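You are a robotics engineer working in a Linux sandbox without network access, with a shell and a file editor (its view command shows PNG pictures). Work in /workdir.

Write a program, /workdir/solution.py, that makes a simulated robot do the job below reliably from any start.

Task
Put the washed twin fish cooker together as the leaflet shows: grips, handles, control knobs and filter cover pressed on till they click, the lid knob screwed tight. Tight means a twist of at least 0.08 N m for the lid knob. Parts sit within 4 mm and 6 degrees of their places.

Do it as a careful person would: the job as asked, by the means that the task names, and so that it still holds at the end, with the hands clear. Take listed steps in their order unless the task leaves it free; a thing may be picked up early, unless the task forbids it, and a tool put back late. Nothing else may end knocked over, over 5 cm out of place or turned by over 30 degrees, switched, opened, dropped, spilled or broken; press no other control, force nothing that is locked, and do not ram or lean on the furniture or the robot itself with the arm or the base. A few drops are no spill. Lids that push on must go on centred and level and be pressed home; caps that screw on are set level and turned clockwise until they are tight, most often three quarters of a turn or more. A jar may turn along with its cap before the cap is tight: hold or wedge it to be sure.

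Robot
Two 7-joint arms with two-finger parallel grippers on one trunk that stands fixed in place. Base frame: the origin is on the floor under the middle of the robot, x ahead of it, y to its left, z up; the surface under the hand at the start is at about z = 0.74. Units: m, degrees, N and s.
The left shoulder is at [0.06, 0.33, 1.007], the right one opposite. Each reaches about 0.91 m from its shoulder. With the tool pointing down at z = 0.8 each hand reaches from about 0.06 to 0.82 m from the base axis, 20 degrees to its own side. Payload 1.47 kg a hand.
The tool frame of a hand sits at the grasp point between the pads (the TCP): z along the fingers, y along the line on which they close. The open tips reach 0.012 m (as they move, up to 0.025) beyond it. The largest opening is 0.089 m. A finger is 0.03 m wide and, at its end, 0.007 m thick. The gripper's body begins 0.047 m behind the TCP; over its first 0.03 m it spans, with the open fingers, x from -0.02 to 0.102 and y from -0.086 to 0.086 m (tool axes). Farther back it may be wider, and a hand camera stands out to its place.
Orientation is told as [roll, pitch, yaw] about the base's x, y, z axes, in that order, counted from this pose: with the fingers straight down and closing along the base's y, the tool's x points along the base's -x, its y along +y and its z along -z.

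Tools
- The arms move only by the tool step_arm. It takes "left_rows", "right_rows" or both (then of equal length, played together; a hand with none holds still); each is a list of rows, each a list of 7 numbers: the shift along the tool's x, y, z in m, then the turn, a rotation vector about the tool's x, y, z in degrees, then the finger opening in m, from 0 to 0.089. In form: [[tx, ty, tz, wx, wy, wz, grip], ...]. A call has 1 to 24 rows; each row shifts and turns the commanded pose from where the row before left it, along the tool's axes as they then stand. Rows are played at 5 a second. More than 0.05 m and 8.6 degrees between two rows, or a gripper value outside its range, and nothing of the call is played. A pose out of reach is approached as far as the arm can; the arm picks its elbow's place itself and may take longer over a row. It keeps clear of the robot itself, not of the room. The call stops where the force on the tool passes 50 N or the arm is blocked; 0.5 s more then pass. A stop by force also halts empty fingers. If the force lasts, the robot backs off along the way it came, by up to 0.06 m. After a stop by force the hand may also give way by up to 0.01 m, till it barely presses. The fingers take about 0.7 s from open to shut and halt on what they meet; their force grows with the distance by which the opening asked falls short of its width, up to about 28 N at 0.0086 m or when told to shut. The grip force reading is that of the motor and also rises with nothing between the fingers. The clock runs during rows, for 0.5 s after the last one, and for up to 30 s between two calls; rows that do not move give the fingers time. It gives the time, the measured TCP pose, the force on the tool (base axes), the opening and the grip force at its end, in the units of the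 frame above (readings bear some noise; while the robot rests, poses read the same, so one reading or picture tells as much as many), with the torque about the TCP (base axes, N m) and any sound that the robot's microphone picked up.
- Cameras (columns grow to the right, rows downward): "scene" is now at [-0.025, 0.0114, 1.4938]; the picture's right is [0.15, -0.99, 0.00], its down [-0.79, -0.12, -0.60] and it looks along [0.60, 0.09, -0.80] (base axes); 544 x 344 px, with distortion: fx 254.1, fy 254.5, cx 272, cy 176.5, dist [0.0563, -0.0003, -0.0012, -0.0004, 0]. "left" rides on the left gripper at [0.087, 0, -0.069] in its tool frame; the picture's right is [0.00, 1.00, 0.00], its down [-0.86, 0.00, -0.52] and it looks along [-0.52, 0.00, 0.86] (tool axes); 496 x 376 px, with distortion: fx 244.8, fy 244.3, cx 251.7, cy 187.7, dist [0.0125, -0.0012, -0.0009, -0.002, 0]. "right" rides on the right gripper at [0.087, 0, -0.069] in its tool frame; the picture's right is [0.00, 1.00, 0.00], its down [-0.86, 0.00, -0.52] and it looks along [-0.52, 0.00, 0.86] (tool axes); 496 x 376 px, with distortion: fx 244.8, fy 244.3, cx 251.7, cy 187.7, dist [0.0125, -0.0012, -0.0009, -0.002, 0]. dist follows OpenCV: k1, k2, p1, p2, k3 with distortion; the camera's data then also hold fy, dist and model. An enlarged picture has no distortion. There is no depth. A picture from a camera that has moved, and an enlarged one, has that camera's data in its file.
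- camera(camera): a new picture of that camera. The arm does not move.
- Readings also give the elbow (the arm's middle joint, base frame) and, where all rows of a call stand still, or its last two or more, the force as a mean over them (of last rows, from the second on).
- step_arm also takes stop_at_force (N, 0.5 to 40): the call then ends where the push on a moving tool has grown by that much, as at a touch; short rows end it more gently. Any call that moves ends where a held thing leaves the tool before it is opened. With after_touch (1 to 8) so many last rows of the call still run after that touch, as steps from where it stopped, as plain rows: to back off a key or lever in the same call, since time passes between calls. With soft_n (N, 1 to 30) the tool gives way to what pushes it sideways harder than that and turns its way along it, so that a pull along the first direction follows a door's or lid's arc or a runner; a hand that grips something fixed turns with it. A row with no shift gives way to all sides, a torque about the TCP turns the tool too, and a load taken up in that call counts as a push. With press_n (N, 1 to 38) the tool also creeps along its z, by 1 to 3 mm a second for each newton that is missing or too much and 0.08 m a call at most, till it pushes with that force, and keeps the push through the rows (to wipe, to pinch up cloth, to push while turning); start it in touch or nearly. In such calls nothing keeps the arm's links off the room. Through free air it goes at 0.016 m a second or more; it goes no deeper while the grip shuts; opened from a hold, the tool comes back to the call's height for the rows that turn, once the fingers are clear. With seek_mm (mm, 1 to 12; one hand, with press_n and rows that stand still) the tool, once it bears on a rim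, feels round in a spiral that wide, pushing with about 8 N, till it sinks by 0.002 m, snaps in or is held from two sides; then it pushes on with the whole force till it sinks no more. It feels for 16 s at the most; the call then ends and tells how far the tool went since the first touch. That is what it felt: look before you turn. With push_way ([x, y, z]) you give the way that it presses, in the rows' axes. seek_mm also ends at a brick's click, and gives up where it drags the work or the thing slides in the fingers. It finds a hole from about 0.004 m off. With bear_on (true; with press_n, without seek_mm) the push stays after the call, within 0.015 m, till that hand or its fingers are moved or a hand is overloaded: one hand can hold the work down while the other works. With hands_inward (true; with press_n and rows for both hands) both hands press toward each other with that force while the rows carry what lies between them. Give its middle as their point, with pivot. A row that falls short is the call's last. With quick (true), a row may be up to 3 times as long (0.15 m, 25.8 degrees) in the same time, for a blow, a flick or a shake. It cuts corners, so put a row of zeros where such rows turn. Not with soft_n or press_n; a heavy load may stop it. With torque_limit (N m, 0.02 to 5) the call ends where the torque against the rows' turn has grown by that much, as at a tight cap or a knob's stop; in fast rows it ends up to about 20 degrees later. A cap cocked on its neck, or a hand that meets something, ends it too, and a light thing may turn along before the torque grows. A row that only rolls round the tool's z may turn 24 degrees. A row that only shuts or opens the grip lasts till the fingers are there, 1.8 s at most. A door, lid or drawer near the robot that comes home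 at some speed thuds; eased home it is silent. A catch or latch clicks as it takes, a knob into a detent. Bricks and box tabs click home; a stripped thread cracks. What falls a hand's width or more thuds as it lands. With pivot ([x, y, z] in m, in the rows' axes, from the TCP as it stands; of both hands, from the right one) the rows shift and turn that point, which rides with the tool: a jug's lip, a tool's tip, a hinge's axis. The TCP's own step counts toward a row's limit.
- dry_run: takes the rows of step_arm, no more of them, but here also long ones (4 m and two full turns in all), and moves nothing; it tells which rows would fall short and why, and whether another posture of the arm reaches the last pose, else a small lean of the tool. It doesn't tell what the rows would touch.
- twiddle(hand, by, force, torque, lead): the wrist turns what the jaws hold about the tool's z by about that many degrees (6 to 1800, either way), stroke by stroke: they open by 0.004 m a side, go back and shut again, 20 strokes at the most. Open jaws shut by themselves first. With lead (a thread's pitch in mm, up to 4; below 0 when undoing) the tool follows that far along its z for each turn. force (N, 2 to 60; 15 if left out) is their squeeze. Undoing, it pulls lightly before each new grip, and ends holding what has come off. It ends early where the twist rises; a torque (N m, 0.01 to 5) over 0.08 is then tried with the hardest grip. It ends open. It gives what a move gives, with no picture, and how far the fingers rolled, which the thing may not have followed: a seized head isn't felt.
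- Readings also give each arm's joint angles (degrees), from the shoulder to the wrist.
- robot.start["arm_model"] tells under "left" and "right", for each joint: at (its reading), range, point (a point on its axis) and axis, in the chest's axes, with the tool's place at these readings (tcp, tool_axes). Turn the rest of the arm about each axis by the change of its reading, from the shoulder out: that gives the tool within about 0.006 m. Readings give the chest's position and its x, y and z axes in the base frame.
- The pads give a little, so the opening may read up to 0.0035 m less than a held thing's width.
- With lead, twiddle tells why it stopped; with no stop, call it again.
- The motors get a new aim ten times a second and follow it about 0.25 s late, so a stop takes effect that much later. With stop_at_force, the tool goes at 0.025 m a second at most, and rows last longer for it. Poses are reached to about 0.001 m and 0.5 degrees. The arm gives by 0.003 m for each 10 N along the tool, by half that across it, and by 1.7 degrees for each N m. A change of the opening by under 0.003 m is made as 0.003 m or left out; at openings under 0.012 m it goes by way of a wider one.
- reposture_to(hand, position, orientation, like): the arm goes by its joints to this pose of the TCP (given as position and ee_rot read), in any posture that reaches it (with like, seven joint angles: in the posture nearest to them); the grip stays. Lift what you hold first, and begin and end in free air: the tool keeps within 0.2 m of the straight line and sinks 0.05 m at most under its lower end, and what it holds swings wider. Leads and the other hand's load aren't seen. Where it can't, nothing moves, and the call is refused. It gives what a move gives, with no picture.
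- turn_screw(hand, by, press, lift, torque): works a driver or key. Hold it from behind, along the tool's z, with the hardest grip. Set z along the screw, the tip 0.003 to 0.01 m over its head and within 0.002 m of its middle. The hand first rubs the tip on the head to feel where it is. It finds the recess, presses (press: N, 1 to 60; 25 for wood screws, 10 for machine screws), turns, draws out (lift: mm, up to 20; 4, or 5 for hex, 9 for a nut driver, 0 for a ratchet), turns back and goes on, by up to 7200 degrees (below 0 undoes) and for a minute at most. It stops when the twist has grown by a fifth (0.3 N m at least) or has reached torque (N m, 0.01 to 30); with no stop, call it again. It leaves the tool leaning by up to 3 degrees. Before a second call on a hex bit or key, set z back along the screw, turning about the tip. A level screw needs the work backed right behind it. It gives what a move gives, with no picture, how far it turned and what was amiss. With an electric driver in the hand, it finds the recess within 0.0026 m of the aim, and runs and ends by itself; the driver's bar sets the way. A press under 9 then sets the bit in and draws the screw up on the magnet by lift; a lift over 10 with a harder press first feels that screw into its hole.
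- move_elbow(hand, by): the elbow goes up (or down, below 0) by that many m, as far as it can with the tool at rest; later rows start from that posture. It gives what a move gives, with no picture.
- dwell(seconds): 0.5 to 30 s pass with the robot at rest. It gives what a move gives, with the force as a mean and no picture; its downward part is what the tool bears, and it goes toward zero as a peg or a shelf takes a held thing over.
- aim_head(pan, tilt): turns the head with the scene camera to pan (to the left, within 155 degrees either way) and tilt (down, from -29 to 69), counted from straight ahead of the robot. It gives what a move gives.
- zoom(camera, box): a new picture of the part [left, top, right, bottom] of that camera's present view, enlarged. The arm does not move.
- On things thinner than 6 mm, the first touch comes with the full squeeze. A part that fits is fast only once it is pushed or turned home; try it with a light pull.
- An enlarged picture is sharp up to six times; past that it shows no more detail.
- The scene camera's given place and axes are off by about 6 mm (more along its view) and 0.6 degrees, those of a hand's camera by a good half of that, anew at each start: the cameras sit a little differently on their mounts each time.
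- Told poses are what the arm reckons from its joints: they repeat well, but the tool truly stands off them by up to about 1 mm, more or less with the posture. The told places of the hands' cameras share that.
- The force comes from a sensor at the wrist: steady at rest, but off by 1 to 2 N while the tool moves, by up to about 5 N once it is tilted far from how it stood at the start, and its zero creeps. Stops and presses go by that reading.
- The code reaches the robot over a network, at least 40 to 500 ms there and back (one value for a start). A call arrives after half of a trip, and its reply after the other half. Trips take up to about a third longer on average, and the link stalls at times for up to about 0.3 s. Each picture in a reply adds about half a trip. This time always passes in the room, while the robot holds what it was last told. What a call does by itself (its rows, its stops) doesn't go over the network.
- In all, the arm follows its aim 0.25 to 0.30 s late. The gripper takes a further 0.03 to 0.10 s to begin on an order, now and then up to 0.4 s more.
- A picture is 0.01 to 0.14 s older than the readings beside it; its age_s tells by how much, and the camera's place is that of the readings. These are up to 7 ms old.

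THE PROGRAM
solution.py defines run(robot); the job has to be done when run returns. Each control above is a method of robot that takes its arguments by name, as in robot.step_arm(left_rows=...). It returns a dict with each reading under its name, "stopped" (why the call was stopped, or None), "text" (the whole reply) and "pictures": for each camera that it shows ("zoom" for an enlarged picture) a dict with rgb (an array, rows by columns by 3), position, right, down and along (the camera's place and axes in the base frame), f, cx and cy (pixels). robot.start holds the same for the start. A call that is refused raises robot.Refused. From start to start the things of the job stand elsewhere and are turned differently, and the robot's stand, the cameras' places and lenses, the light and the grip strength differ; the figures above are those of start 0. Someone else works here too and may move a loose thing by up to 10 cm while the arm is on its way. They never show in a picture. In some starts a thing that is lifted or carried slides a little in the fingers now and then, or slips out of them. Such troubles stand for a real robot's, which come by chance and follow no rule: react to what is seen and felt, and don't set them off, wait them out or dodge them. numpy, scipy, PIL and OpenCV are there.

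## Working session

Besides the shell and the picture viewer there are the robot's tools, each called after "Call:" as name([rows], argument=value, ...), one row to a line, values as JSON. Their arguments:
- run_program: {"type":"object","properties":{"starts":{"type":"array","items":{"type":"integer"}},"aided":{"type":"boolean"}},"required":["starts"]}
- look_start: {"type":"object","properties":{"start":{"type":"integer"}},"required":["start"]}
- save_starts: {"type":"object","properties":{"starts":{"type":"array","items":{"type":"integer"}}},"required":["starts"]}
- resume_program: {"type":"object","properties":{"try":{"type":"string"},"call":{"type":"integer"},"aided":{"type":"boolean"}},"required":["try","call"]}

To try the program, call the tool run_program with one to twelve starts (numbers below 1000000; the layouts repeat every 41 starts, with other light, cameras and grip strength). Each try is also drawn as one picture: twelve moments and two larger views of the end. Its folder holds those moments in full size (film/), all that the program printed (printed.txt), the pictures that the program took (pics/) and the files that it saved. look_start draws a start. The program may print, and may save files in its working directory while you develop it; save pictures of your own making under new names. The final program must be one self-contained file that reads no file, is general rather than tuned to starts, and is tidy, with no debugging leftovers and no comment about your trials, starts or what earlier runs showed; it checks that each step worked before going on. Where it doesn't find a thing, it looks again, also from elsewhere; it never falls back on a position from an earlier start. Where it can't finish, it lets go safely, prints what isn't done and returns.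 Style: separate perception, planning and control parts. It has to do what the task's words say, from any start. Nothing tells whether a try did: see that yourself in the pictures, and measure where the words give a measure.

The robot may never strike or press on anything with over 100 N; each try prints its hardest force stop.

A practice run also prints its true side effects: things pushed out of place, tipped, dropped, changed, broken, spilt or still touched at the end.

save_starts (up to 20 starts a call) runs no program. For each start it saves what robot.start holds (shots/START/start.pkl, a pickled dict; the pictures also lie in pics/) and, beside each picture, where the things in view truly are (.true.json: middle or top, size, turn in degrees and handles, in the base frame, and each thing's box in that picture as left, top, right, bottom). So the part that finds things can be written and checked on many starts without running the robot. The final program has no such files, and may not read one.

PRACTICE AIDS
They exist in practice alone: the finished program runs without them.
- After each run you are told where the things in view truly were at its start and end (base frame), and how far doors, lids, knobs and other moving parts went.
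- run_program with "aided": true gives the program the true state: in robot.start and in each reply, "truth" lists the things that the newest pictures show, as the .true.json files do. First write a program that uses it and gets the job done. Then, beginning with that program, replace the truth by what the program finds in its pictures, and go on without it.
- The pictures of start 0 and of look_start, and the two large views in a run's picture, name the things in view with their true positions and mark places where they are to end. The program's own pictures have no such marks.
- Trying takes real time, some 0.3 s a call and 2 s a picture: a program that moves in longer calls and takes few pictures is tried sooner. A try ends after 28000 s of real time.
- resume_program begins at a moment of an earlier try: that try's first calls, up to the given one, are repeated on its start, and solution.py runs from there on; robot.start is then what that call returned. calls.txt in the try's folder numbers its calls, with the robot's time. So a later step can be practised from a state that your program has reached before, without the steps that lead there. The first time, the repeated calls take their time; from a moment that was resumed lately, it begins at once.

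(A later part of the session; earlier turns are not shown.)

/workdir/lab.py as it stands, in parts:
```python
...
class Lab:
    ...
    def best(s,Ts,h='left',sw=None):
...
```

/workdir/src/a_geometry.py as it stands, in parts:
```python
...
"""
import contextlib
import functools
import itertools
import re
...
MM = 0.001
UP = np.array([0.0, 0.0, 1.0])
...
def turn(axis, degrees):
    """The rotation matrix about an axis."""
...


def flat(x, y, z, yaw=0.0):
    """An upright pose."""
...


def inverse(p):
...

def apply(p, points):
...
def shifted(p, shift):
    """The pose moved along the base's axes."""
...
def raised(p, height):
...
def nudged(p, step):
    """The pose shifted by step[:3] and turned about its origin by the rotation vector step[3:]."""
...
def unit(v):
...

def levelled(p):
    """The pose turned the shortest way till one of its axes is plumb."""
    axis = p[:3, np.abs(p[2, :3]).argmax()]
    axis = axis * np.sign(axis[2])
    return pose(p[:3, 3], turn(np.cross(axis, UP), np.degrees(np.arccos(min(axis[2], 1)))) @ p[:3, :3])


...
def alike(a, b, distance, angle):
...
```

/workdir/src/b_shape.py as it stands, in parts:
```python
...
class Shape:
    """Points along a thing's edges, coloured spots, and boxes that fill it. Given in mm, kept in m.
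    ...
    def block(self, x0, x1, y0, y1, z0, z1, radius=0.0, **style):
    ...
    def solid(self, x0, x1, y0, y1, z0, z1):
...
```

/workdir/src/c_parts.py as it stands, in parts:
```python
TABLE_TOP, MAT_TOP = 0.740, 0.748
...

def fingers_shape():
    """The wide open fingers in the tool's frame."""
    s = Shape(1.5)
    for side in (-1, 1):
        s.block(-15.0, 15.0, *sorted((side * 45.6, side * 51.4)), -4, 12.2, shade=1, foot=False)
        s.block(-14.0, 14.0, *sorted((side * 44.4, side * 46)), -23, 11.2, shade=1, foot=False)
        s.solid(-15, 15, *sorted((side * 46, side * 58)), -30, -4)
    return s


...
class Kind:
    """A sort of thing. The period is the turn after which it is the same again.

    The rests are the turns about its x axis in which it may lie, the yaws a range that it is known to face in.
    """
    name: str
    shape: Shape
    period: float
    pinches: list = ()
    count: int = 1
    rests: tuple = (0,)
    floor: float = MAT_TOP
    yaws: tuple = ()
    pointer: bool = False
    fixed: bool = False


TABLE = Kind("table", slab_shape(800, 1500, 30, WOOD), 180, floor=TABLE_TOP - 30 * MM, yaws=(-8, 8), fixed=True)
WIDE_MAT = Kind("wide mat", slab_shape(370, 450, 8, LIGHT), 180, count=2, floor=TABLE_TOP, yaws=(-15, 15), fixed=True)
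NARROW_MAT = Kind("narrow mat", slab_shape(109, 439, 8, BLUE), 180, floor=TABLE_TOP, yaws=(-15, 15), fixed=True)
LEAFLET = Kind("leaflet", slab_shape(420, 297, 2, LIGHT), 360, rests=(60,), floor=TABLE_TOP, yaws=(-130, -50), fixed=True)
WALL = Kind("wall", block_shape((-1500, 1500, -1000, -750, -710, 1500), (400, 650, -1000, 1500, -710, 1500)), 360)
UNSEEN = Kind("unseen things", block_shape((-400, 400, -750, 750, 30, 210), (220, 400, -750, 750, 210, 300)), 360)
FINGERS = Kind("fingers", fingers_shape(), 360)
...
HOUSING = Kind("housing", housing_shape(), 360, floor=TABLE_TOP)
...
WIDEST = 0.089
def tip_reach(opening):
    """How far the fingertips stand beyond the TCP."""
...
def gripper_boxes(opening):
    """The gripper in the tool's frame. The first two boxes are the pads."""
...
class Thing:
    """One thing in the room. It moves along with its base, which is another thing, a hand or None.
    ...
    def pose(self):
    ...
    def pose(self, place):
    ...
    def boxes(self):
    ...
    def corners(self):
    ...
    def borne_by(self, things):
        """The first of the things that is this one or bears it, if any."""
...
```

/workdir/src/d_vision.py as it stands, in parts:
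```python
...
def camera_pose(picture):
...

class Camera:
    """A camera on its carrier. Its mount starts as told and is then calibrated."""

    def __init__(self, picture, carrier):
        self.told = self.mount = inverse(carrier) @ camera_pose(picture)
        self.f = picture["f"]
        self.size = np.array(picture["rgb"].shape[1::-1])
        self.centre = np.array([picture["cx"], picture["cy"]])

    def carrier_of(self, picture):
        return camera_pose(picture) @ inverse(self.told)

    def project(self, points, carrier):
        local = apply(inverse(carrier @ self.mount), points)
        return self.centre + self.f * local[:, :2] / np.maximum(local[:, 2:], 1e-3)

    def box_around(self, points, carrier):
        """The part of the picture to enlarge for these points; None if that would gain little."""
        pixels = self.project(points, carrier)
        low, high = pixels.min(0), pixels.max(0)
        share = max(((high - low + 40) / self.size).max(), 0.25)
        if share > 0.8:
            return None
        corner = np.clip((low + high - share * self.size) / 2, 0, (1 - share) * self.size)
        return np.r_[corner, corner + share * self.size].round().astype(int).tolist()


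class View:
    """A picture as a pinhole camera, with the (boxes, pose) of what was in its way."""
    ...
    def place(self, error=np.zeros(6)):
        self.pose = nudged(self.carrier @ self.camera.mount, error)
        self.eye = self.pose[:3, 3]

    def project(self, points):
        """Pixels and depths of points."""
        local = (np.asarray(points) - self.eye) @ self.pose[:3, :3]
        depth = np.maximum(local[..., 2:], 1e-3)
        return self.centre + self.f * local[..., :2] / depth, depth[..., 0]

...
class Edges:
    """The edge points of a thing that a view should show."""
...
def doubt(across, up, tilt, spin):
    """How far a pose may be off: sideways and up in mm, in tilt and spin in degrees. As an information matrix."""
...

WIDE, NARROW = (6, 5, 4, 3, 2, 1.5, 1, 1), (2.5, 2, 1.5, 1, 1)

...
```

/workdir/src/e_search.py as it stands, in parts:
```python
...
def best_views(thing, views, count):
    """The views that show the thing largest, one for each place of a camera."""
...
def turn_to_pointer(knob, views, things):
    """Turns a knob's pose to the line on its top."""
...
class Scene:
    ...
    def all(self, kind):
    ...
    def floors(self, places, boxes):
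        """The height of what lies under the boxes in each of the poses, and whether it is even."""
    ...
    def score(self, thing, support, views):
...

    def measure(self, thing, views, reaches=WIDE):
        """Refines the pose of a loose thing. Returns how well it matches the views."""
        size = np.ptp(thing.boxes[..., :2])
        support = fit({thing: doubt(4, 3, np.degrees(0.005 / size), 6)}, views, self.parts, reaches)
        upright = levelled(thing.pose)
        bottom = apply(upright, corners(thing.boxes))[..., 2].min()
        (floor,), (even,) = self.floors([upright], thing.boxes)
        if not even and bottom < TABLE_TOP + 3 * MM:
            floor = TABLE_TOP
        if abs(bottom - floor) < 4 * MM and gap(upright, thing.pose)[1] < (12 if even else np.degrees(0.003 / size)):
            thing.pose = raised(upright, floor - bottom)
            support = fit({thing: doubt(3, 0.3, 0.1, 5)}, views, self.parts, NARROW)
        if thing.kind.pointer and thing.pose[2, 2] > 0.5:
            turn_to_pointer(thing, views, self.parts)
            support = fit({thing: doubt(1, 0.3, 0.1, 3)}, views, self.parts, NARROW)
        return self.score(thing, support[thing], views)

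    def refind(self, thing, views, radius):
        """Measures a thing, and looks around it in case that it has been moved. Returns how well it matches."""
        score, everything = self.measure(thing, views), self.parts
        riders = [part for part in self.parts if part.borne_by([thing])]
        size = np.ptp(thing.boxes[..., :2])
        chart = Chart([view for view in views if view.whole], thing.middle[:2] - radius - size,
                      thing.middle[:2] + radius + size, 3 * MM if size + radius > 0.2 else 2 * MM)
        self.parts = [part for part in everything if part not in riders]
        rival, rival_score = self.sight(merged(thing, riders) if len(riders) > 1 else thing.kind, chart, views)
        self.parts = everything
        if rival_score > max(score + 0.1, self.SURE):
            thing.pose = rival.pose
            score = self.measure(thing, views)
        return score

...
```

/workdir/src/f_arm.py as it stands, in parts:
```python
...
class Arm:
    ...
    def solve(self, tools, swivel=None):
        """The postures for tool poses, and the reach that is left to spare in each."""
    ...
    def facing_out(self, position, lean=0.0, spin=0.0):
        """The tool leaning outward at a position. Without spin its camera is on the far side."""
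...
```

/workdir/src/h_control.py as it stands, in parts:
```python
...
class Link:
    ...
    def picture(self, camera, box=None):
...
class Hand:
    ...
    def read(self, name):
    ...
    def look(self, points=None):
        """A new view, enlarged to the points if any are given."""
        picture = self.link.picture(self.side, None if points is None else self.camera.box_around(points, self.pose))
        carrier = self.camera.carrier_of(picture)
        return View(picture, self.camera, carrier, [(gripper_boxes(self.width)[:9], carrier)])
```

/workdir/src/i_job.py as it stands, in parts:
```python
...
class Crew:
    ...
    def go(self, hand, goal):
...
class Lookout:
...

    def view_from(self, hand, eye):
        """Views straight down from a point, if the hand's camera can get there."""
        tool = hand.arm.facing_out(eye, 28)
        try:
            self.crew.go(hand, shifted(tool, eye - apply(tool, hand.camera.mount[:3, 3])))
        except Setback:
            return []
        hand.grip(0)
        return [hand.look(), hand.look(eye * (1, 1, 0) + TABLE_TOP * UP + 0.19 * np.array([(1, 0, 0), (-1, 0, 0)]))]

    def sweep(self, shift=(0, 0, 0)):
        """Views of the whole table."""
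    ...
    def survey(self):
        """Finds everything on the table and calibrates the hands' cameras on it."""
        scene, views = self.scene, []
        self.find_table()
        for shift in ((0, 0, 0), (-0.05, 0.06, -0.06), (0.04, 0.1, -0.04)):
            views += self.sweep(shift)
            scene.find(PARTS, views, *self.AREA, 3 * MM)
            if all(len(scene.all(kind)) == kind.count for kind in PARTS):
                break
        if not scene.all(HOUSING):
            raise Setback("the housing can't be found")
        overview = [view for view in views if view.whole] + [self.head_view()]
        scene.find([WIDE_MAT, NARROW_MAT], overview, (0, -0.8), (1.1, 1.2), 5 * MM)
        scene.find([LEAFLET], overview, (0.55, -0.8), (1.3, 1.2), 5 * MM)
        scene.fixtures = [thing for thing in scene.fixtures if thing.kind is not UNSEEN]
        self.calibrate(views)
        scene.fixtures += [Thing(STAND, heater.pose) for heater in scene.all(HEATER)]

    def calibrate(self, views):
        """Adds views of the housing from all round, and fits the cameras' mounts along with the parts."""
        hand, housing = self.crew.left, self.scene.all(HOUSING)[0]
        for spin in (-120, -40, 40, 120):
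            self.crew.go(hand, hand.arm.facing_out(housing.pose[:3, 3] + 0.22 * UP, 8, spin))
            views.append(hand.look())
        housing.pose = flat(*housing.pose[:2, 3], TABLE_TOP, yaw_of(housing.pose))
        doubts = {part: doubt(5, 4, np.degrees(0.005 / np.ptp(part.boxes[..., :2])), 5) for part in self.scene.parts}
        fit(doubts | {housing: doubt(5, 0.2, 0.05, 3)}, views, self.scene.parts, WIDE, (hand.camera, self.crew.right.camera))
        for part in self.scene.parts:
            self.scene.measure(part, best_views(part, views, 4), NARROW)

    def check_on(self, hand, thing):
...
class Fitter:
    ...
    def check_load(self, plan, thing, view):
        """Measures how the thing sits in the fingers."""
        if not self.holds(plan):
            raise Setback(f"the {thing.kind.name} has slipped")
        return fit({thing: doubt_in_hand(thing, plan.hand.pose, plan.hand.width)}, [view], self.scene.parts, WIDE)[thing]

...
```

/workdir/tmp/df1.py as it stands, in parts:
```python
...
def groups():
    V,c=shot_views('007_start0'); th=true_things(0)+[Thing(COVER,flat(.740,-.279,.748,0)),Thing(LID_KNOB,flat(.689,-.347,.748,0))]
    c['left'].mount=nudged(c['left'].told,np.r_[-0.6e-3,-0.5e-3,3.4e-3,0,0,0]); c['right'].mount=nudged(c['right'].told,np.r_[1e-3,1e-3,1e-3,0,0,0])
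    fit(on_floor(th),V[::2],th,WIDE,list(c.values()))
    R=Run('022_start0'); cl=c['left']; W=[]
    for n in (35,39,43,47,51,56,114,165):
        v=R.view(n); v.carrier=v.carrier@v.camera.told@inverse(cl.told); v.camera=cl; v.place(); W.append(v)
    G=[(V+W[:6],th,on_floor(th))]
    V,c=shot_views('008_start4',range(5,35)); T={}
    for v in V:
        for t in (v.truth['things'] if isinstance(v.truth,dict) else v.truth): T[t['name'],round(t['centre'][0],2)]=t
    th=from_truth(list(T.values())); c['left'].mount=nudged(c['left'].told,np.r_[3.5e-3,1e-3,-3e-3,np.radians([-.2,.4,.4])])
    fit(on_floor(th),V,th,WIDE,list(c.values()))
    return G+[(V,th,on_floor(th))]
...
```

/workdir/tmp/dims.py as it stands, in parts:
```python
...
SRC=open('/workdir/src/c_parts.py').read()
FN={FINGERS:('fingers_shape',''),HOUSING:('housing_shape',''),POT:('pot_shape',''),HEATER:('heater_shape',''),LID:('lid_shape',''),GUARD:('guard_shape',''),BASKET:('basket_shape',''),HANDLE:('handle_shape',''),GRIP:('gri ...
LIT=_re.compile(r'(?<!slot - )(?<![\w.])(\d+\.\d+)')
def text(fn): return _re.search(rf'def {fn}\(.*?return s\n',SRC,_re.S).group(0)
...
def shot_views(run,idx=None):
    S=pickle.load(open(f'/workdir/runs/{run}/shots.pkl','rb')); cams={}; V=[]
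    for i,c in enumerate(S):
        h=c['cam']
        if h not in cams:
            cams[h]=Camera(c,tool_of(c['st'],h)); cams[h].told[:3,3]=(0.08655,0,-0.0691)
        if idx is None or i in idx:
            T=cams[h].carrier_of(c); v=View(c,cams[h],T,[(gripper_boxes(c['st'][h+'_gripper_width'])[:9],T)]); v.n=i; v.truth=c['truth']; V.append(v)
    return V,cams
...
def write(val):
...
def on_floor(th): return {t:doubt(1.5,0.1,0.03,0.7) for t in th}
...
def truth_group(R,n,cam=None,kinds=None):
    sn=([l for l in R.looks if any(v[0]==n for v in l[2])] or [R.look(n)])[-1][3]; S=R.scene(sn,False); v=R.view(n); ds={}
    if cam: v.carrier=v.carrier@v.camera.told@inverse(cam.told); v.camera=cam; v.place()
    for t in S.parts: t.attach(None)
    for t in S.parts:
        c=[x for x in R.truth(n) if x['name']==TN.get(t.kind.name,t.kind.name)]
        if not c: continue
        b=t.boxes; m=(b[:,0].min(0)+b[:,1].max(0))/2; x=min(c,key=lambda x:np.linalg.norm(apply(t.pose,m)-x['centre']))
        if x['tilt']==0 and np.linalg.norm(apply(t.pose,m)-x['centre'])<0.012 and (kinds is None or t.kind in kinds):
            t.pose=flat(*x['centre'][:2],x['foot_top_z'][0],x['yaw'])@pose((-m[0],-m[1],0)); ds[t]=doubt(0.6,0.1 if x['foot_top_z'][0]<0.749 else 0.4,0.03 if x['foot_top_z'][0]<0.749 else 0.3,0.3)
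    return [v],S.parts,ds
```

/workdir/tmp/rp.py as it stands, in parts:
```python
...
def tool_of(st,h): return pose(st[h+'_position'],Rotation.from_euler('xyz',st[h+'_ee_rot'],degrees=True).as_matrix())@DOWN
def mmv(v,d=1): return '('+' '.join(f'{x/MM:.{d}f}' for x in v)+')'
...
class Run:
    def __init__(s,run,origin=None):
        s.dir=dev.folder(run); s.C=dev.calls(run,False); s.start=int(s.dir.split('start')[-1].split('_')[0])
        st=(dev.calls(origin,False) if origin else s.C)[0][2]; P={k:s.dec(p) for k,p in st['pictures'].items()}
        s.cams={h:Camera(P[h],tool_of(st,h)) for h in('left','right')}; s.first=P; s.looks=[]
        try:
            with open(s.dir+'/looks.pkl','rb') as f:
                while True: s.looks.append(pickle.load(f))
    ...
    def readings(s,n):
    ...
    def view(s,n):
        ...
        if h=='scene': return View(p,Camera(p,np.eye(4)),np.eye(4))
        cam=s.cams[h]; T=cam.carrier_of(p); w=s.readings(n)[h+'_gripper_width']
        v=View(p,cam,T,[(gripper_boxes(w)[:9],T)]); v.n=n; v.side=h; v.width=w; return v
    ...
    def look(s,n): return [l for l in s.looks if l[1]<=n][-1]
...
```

```bash
cd /workdir && python3 - <<'E'
import re
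def sub(path,old,new,cnt=1):
    s=open(path).read(); assert s.count(old)>=1,(path,old); open(path,'w').write(s.replace(old,new) if cnt==0 else s.replace(old,new,cnt))
def fn(path,name,new,indent=''):
    s=open(path).read(); m=re.search(rf'^{indent}(@\w[\w.]*\n{indent})?(def|class) {name}\b.*?(?=^{indent}\S|^\S|\Z)',s,re.S|re.M); assert m,(path,name)
    old=m.group(0); tail=old[len(old.rstrip('\n')):]
    open(path,'w').write(s.replace(old,new.strip('\n')+tail if new else ''))
open('tmp/ed.py','w').write('''import re,os
os.chdir('/workdir/src')
F={f[0]:f for f in os.listdir('.') if f.endswith('.py')}
def sub(k,old,new):
    s=open(F[k]).read(); assert s.count(old)==1,(k,s.count(old),old); open(F[k],'w').write(s.replace(old,new))
def fn(k,name,new):
    """replace a function / method ('Class.name' or 'name'); new='' deletes it"""
    s=open(F[k]).read(); start=0; ind=''
    if '.' in name:
        c,name=name.split('.'); start=re.search(rf'^class {c}\\b',s,re.M).start(); ind='    '
    m=re.compile(rf'^{ind}(@[^\\n]*\\n{ind})?(def|class) {name}\\b.*?(?=^{ind}\\S|^\\S|\\Z)',re.S|re.M).search(s,start); assert m,(k,name)
    old=m.group(0); tail=old[len(old.rstrip('\\n')):]
    open(F[k],'w').write(s[:m.start()]+(new.strip('\\n')+tail if new else '')+s[m.end():])
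''')
E
cat > tmp/e1.py <<'E'
from ed import *
fn('c','fingers_shape','''
def fingers_shape():
    """The wide open fingers in the tool's frame."""
    s = Shape(1.5)
    for side in (-1, 1):
        s.block(-14.7, 14.7, *sorted((side * 44.5, side * 52.2)), -23, 11.4, shade=1, foot=False)
        s.solid(-16, 16, *sorted((side * 47, side * 58)), -30, -4)
    return s
''')
fn('a','levelled','''
def stood(p, axis):
    """The pose turned the shortest way till an axis of its own points up."""
    axis = p[:3, :3] @ axis
    return pose(p[:3, 3], turn(np.cross(axis, UP), np.degrees(np.arccos(min(axis[2], 1)))) @ p[:3, :3])
''')
fn('d','Camera','''
class Camera:
    """A camera whose pose on its carrier starts as told and is then calibrated."""

    def __init__(self, picture, carrier):
        self.pose = inverse(carrier) @ camera_pose(picture)
        self.f = picture["f"]
        self.size = np.array(picture["rgb"].shape[1::-1])
        self.centre = np.array([picture["cx"], picture["cy"]])

    def box_around(self, points, carrier):
        """The part of the picture to enlarge for these points; None if that would gain little."""
        local = apply(inverse(carrier @ self.pose), points)
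        pixels = self.centre + self.f * local[:, :2] / np.maximum(local[:, 2:], 1e-3)
        low, high = pixels.min(0), pixels.max(0)
        share = max(((high - low + 40) / self.size).max(), 0.25)
        if share > 0.8:
            return None
        corner = np.clip((low + high - share * self.size) / 2, 0, (1 - share) * self.size)
        return np.r_[corner, corner + share * self.size].round().astype(int).tolist()
''')
sub('d','self.carrier @ self.camera.mount','self.carrier @ self.camera.pose')
sub('d','''    def project(self, points):
        """Pixels and''','''    def in_carrier(self):
        """The same view in its carrier's frame, with nothing in its way."""
        view = copy.copy(self)
        view.carrier, view.blockers = np.eye(4), []
        view.place()
        return view

    def project(self, points):
        """Pixels and''')
sub('a','import contextlib\n','import contextlib\nimport copy\n')
fn('d','doubt_in_hand','''
def doubt_at_pads(place, tool, width, shifts, turns):
    """The doubt of a pose, given in mm and degrees along the tool's axes for the point between the pads."""
    pads = apply(tool, (0, 0, tip_reach(width) - 0.008)) - place[:3, 3]
    to_tool = block_diag(tool[:3, :3].T, tool[:3, :3].T)
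    to_tool[:3, 3:] = tool[:3, :3].T @ np.cross(np.eye(3), pads).T
    return to_tool.T @ np.diag(np.r_[np.array(shifts) * MM, np.radians(turns)] ** -2.0) @ to_tool
''')
sub('d','WIDE, NARROW = (6, 5, 4, 3, 2, 1.5, 1, 1), (2.5, 2, 1.5, 1, 1)','VAST, WIDE, NARROW = (12, 10, 8, 6, 4, 3, 2, 1.5, 1), (6, 5, 4, 3, 2, 1.5, 1, 1), (2.5, 2, 1.5, 1, 1)')
fn('d','fit','''
def fit(doubts, views, things, reaches):
    """Moves the keys of doubts till the edges of the things meet those in the views.

    A key is a camera, or a thing that moves with its riders. Returns the share of each thing's edges that was found.
    """
    columns = {item: np.arange(6 * i, 6 * i + 6) for i, item in enumerate([*doubts, *views])}
    prior = block_diag(*doubts.values(), *[doubt(0.5, 0.5, 0.07, 0.07)] * len(views))
    starts, state = {item: item.pose for item in doubts}, np.zeros(len(prior))
    movers = [item for item in doubts if isinstance(item, Thing)]
    for number, reach in enumerate(reaches):
        if number % 3 == 0:
            sights = [(bearer, Edges(rider, view, things)) for rider in dict.fromkeys([*movers, *things])
                      if (bearer := rider.borne_by(movers)) for view in views]
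            sights = [(thing, edges) for thing, edges in sights if len(edges.local) > 3]
        matrix, vector, found = prior.copy(), -prior @ state, {thing: [np.zeros(4)] for thing in movers}
        for thing, edges in sights:
            view = edges.view
            points, gradients, offsets, trust = edges.measure(reach * MM)
            by_view = -np.c_[gradients, np.cross(points - view.eye, gradients)]
            blocks = {thing: np.c_[gradients, np.cross(points - thing.pose[:3, 3], gradients)], view: by_view}
            if view.camera in doubts:
                blocks[view.camera] = (by_view.reshape(-1, 3) @ view.carrier[:3, :3]).reshape(-1, 6)
            jacobian, index = np.hstack(list(blocks.values())), np.concatenate([columns[item] for item in blocks])
            matrix[np.ix_(index, index)] += jacobian.T @ (jacobian * trust[:, None])
            vector[index] += jacobian.T @ (offsets * trust)
            found[thing].append(trust)
        state += np.linalg.solve(matrix, vector)
        for item in doubts:
            item.pose = nudged(starts[item], state[columns[item]])
        for view in views:
            view.place(state[columns[view]])
    for view in views:
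        view.place()
    return {thing: np.concatenate(trusts).mean() for thing, trusts in found.items()}


def fit_best(thing, guesses, views, things):
    """Fits a thing from each guess (pose, doubt, reaches, handicap) and keeps the best. Returns its share found."""
    results = []
    for thing.pose, its_doubt, reaches, handicap in guesses:
        share = fit({thing: its_doubt}, views, things, reaches)[thing]
        results.append((share * (1 - handicap), share, thing.pose))
    _, share, thing.pose = max(results, key=lambda result: result[0])
    return share


def calibrate_on_fingers(camera, views):
    """Finds where a hand's camera sits from the open fingers in its views."""
    fingers, views = Thing(FINGERS, np.eye(4)), [view.in_carrier() for view in views]
    doubts = {fingers: doubt(0.01, 0.01, 0.01, 0.01), camera: doubt(4, 4, 0.3, 0.3)}
    told, results = camera.pose, []
    for shift in (0, -5, 5):
        camera.pose = shifted(told, (shift * MM, 0, 0))
        for view in views:
            view.place()
        results.append((fit(doubts, views, [], VAST)[fingers], camera.pose))
    camera.pose = max(results, key=lambda result: result[0])[1]
''')
sub('h','''        carrier = self.camera.carrier_of(picture)
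        return View(picture, self.camera, carrier, [(gripper_boxes(self.width)[:9], carrier)])''','''        return View(picture, self.camera, self.pose, [(gripper_boxes(self.width)[:9], self.pose)])''')
fn('e','Scene.measure','''
    def measure(self, thing, views, reaches=WIDE):
        """Refines the pose of a loose thing, which likely lies flat. Returns how well it matches the views."""
        def grounded(place, floor):
            return raised(place, floor - apply(place, corners(thing.boxes))[..., 2].min())

        free = doubt(4, 3, np.degrees(0.005 / np.ptp(thing.boxes[..., :2])), 6)
        fit({thing: free}, views, self.parts, reaches)
        level = thing.kind.at_rest(thing.pose)
        (floor,), (even,) = self.floors([level], thing.boxes)
        guesses = [(grounded(level, z), doubt(4, 0.2, 0.1, 6), reaches, 0) for z in {floor, floor if even else TABLE_TOP}]
        if not even:
            guesses.append((grounded(thing.pose, TABLE_TOP), free + doubt(9, 0.7, 90, 90), reaches, 0.06))
        share = fit_best(thing, guesses + [(thing.pose, free, NARROW, 0.25)], views, self.parts)
        if thing.kind.pointer and thing.pose[2, 2] > 0.5:
            turn_to_pointer(thing, views, self.parts)
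            share = fit({thing: doubt(1, 0.2, 0.1, 3)}, views, self.parts, NARROW)[thing]
        return self.score(thing, share, views)
''')
sub('c','''    pointer: bool = False
    fixed: bool = False
''','''    pointer: bool = False
    fixed: bool = False

    def at_rest(self, place):
        """The pose turned into the nearest attitude in which the thing can lie on a level surface."""
        up, angles = place[2, :3], np.radians(self.rests)[:, None]
        ups = np.vstack([np.cos(angles) * UP + np.sin(angles) * unit(up * (1, 1, 0)), np.eye(3), -np.eye(3)])
        return stood(place, ups[(ups @ up).argmax()])
''')
fn('e','Scene.gauge','''
    def gauge(self, thing, views):
        """Refines the pose of the cooker or of a part in it, which may have been pushed. Returns its share found."""
        place, play = thing.pose, (0.3, 0.3) if thing.base else (0.1, 0.03)
        guesses = [(place, doubt(1, *play, 0.4), NARROW, 0)]
        for shift in ((0, 0, 0), (4, 0, 0), (-4, 0, 0), (0, 4, 0), (0, -4, 0)):
            guesses.append((place @ pose(np.array(shift) * MM), doubt(4, *play, 2), WIDE, 0.08))
        return fit_best(thing, guesses, views, self.parts)

    def gauge_load(self, hand, views):
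        """Checks whether what a hand holds has slid or turned between the pads. Returns its share found."""
        load = hand.load
        firm = doubt_at_pads(load.pose, hand.pose, hand.width, (0.1, 0.1, 0.1), (0.1, 0.1, 0.1))
        loose = doubt_at_pads(load.pose, hand.pose, hand.width, (3, 0.5, 3), (1, 5, 1))
        return fit_best(load, [(load.pose, firm, NARROW, 0), (load.pose, loose, WIDE, 0.1), (load.pose, loose, VAST, 0.15)],
                        views, self.parts)
''')
fn('i','Lookout.view_from','''
    def view_from(self, hand, eye):
        """Views straight down from a point, if the hand's camera can get there."""
        tool = hand.arm.facing_out(eye, 28)
        try:
            self.crew.go(hand, shifted(tool, eye - apply(tool, hand.camera.pose[:3, 3])))
        except Setback:
            return []
        return [hand.look(), hand.look(eye * (1, 1, 0) + TABLE_TOP * UP + 0.19 * np.array([(1, 0, 0), (-1, 0, 0)]))]
''')
sub('i','''            views += self.sweep(shift)
''','''            views += self.sweep(shift)
            for hand in self.crew.planner.hands:
                calibrate_on_fingers(hand.camera, [view for view in views if view.camera is hand.camera and view.whole])
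            for view in views:
                view.place()
''')
fn('i','Lookout.calibrate','''
    def calibrate(self, views):
        """Adds views of the housing from all round, and fits the cameras along with the parts."""
        scene, hand, housing = self.scene, self.crew.left, self.scene.all(HOUSING)[0]
        for spin in (-120, -40, 40, 120):
            self.crew.go(hand, hand.arm.facing_out(housing.pose[:3, 3] + 0.26 * UP, 8, spin))
            views.append(hand.look())
        scene.calibrate(views)
''')
sub('e','''    def refind(''','''    def calibrate(self, views):
        """Fits the cameras of the views, which are known to see their fingers right, along with the parts."""
        for reaches in (WIDE, NARROW):
            doubts = {view.camera: doubt_at_pads(view.camera.pose, np.eye(4), WIDEST, (0.4, 0.4, 0.4), (0.4, 0.4, 0.4))
                      for view in views}
            for part in self.parts:
                self.measure(part, best_views(part, views, 4), reaches)
                if alike(part.pose, part.kind.at_rest(part.pose), MM, 0.5):
                    doubts[part] = doubt(4, 0.3, 0.1, 3)
            fit(doubts, views, self.parts, reaches)

    def refind(''')
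E
cd tmp && python3 e1.py && sed -i 's/\.mount\b/.pose/g' rp.py dims.py cal1.py df1.py ../devhooks.py && python3 - <<'E'
import re
s=open('rp.py').read()
s=s.replace("s.first=P; s.looks=[]","s.first=P; s.looks=[]\n        for c in s.cams.values(): c.told=c.pose")
s=s.replace("T=cam.carrier_of(p)","T=tool_of(s.readings(n),h)")
open('rp.py','w').write(s)
s=open('dims.py').read()
s=s.replace("cams[h].told[:3,3]=","cams[h].told=cams[h].pose; cams[h].told[:3,3]=").replace("T=cams[h].carrier_of(c)","T=camera_pose(c)@inverse(cams[h].told)")
s=s.replace("v.carrier=v.carrier@v.camera.told@inverse(cam.told); ","")
open('dims.py','w').write(s)
s=open('df1.py').read()
s=s.replace("fit(on_floor(th),V[::2],th,WIDE,list(c.values()))","fit(on_floor(th)|{x:doubt(4,4,.5,.5) for x in c.values()},V[::2],th,WIDE)").replace("fit(on_floor(th),V,th,WIDE,list(c.values()))","fit(on_floor(th)|{x:doubt(4,4,.5,.5) for x in c.values()},V,th,WIDE)").replace("v.carrier=v.carrier@v.camera.told@inverse(cl.told); ","")
open('df1.py','w').write(s)
E
cat > f1.py <<'E'
from rp import *
M=[]
for n in range(20):
    st=pickle.load(open(f'/workdir/shots/{n}/start.pkl','rb')); o=[]
    for h in('left','right'):
        T=tool_of(st,h); c=Camera(st['pictures'][h],T); v=View(st['pictures'][h],c,T); calibrate_on_fingers(c,[v])
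        f=Thing(FINGERS,np.eye(4)); s=fit({f:doubt(.01,.01,.01,.01)},[v.in_carrier()],[],(1,))[f]
        d=c.pose[:3,3]-(0.08655,0,-0.0691); o.append(f'{mmv(d)} {s:.2f}'); M.append(d/MM)
    print(n,*o)
print(np.mean(M,0),np.std(M,0))
E
python3 f1.py
```

```text
0 (-0.2 -1.3 4.3) 0.81 (2.0 0.6 1.8) 0.86
1 (2.4 -1.1 0.8) 0.89 (-1.3 1.4 2.3) 0.82
2 (0.8 0.6 -3.8) 0.73 (2.5 3.2 -2.7) 0.84
3 (3.8 -0.4 -2.6) 0.73 (-0.8 0.4 1.3) 0.87
4 (7.3 0.0 -0.7) 0.87 (3.4 0.5 -4.7) 0.82
5 (-2.5 -1.4 2.8) 0.88 (2.0 -3.4 -4.9) 0.80
6 (-1.1 1.1 3.3) 0.85 (0.6 -1.8 3.8) 0.80
7 (-2.8 -1.1 -0.0) 0.87 (0.1 -2.5 0.1) 0.81
8 (-0.2 -2.4 0.6) 0.83 (-0.2 1.2 -1.8) 0.82
9 (1.2 -1.7 -0.2) 0.85 (-5.7 0.7 1.7) 0.84
10 (4.2 0.2 -1.9) 0.86 (-2.5 -0.7 3.0) 0.90
11 (2.1 2.2 -0.1) 0.85 (-0.9 -0.2 -0.3) 0.84
12 (-1.7 -0.3 0.6) 0.72 (-2.7 3.1 -2.5) 0.81
13 (-0.1 -4.1 0.8) 0.87 (6.3 1.7 -3.7) 0.81
14 (-4.6 -3.3 5.6) 0.79 (-4.5 -0.2 4.9) 0.78
15 (2.8 1.0 -1.1) 0.85 (0.6 2.9 -5.0) 0.81
16 (2.6 0.1 0.1) 0.79 (-0.4 1.3 4.5) 0.84
17 (2.3 -2.7 3.6) 0.86 (0.7 1.2 -2.2) 0.71
18 (-1.0 -1.2 3.6) 0.83 (-2.9 -0.7 6.2) 0.81
19 (2.6 1.4 4.1) 0.86 (1.6 -2.6 -4.2) 0.86
[ 0.39380612 -0.21064185  0.43654846] [2.76312139 1.78340601 3.059796  ]
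```

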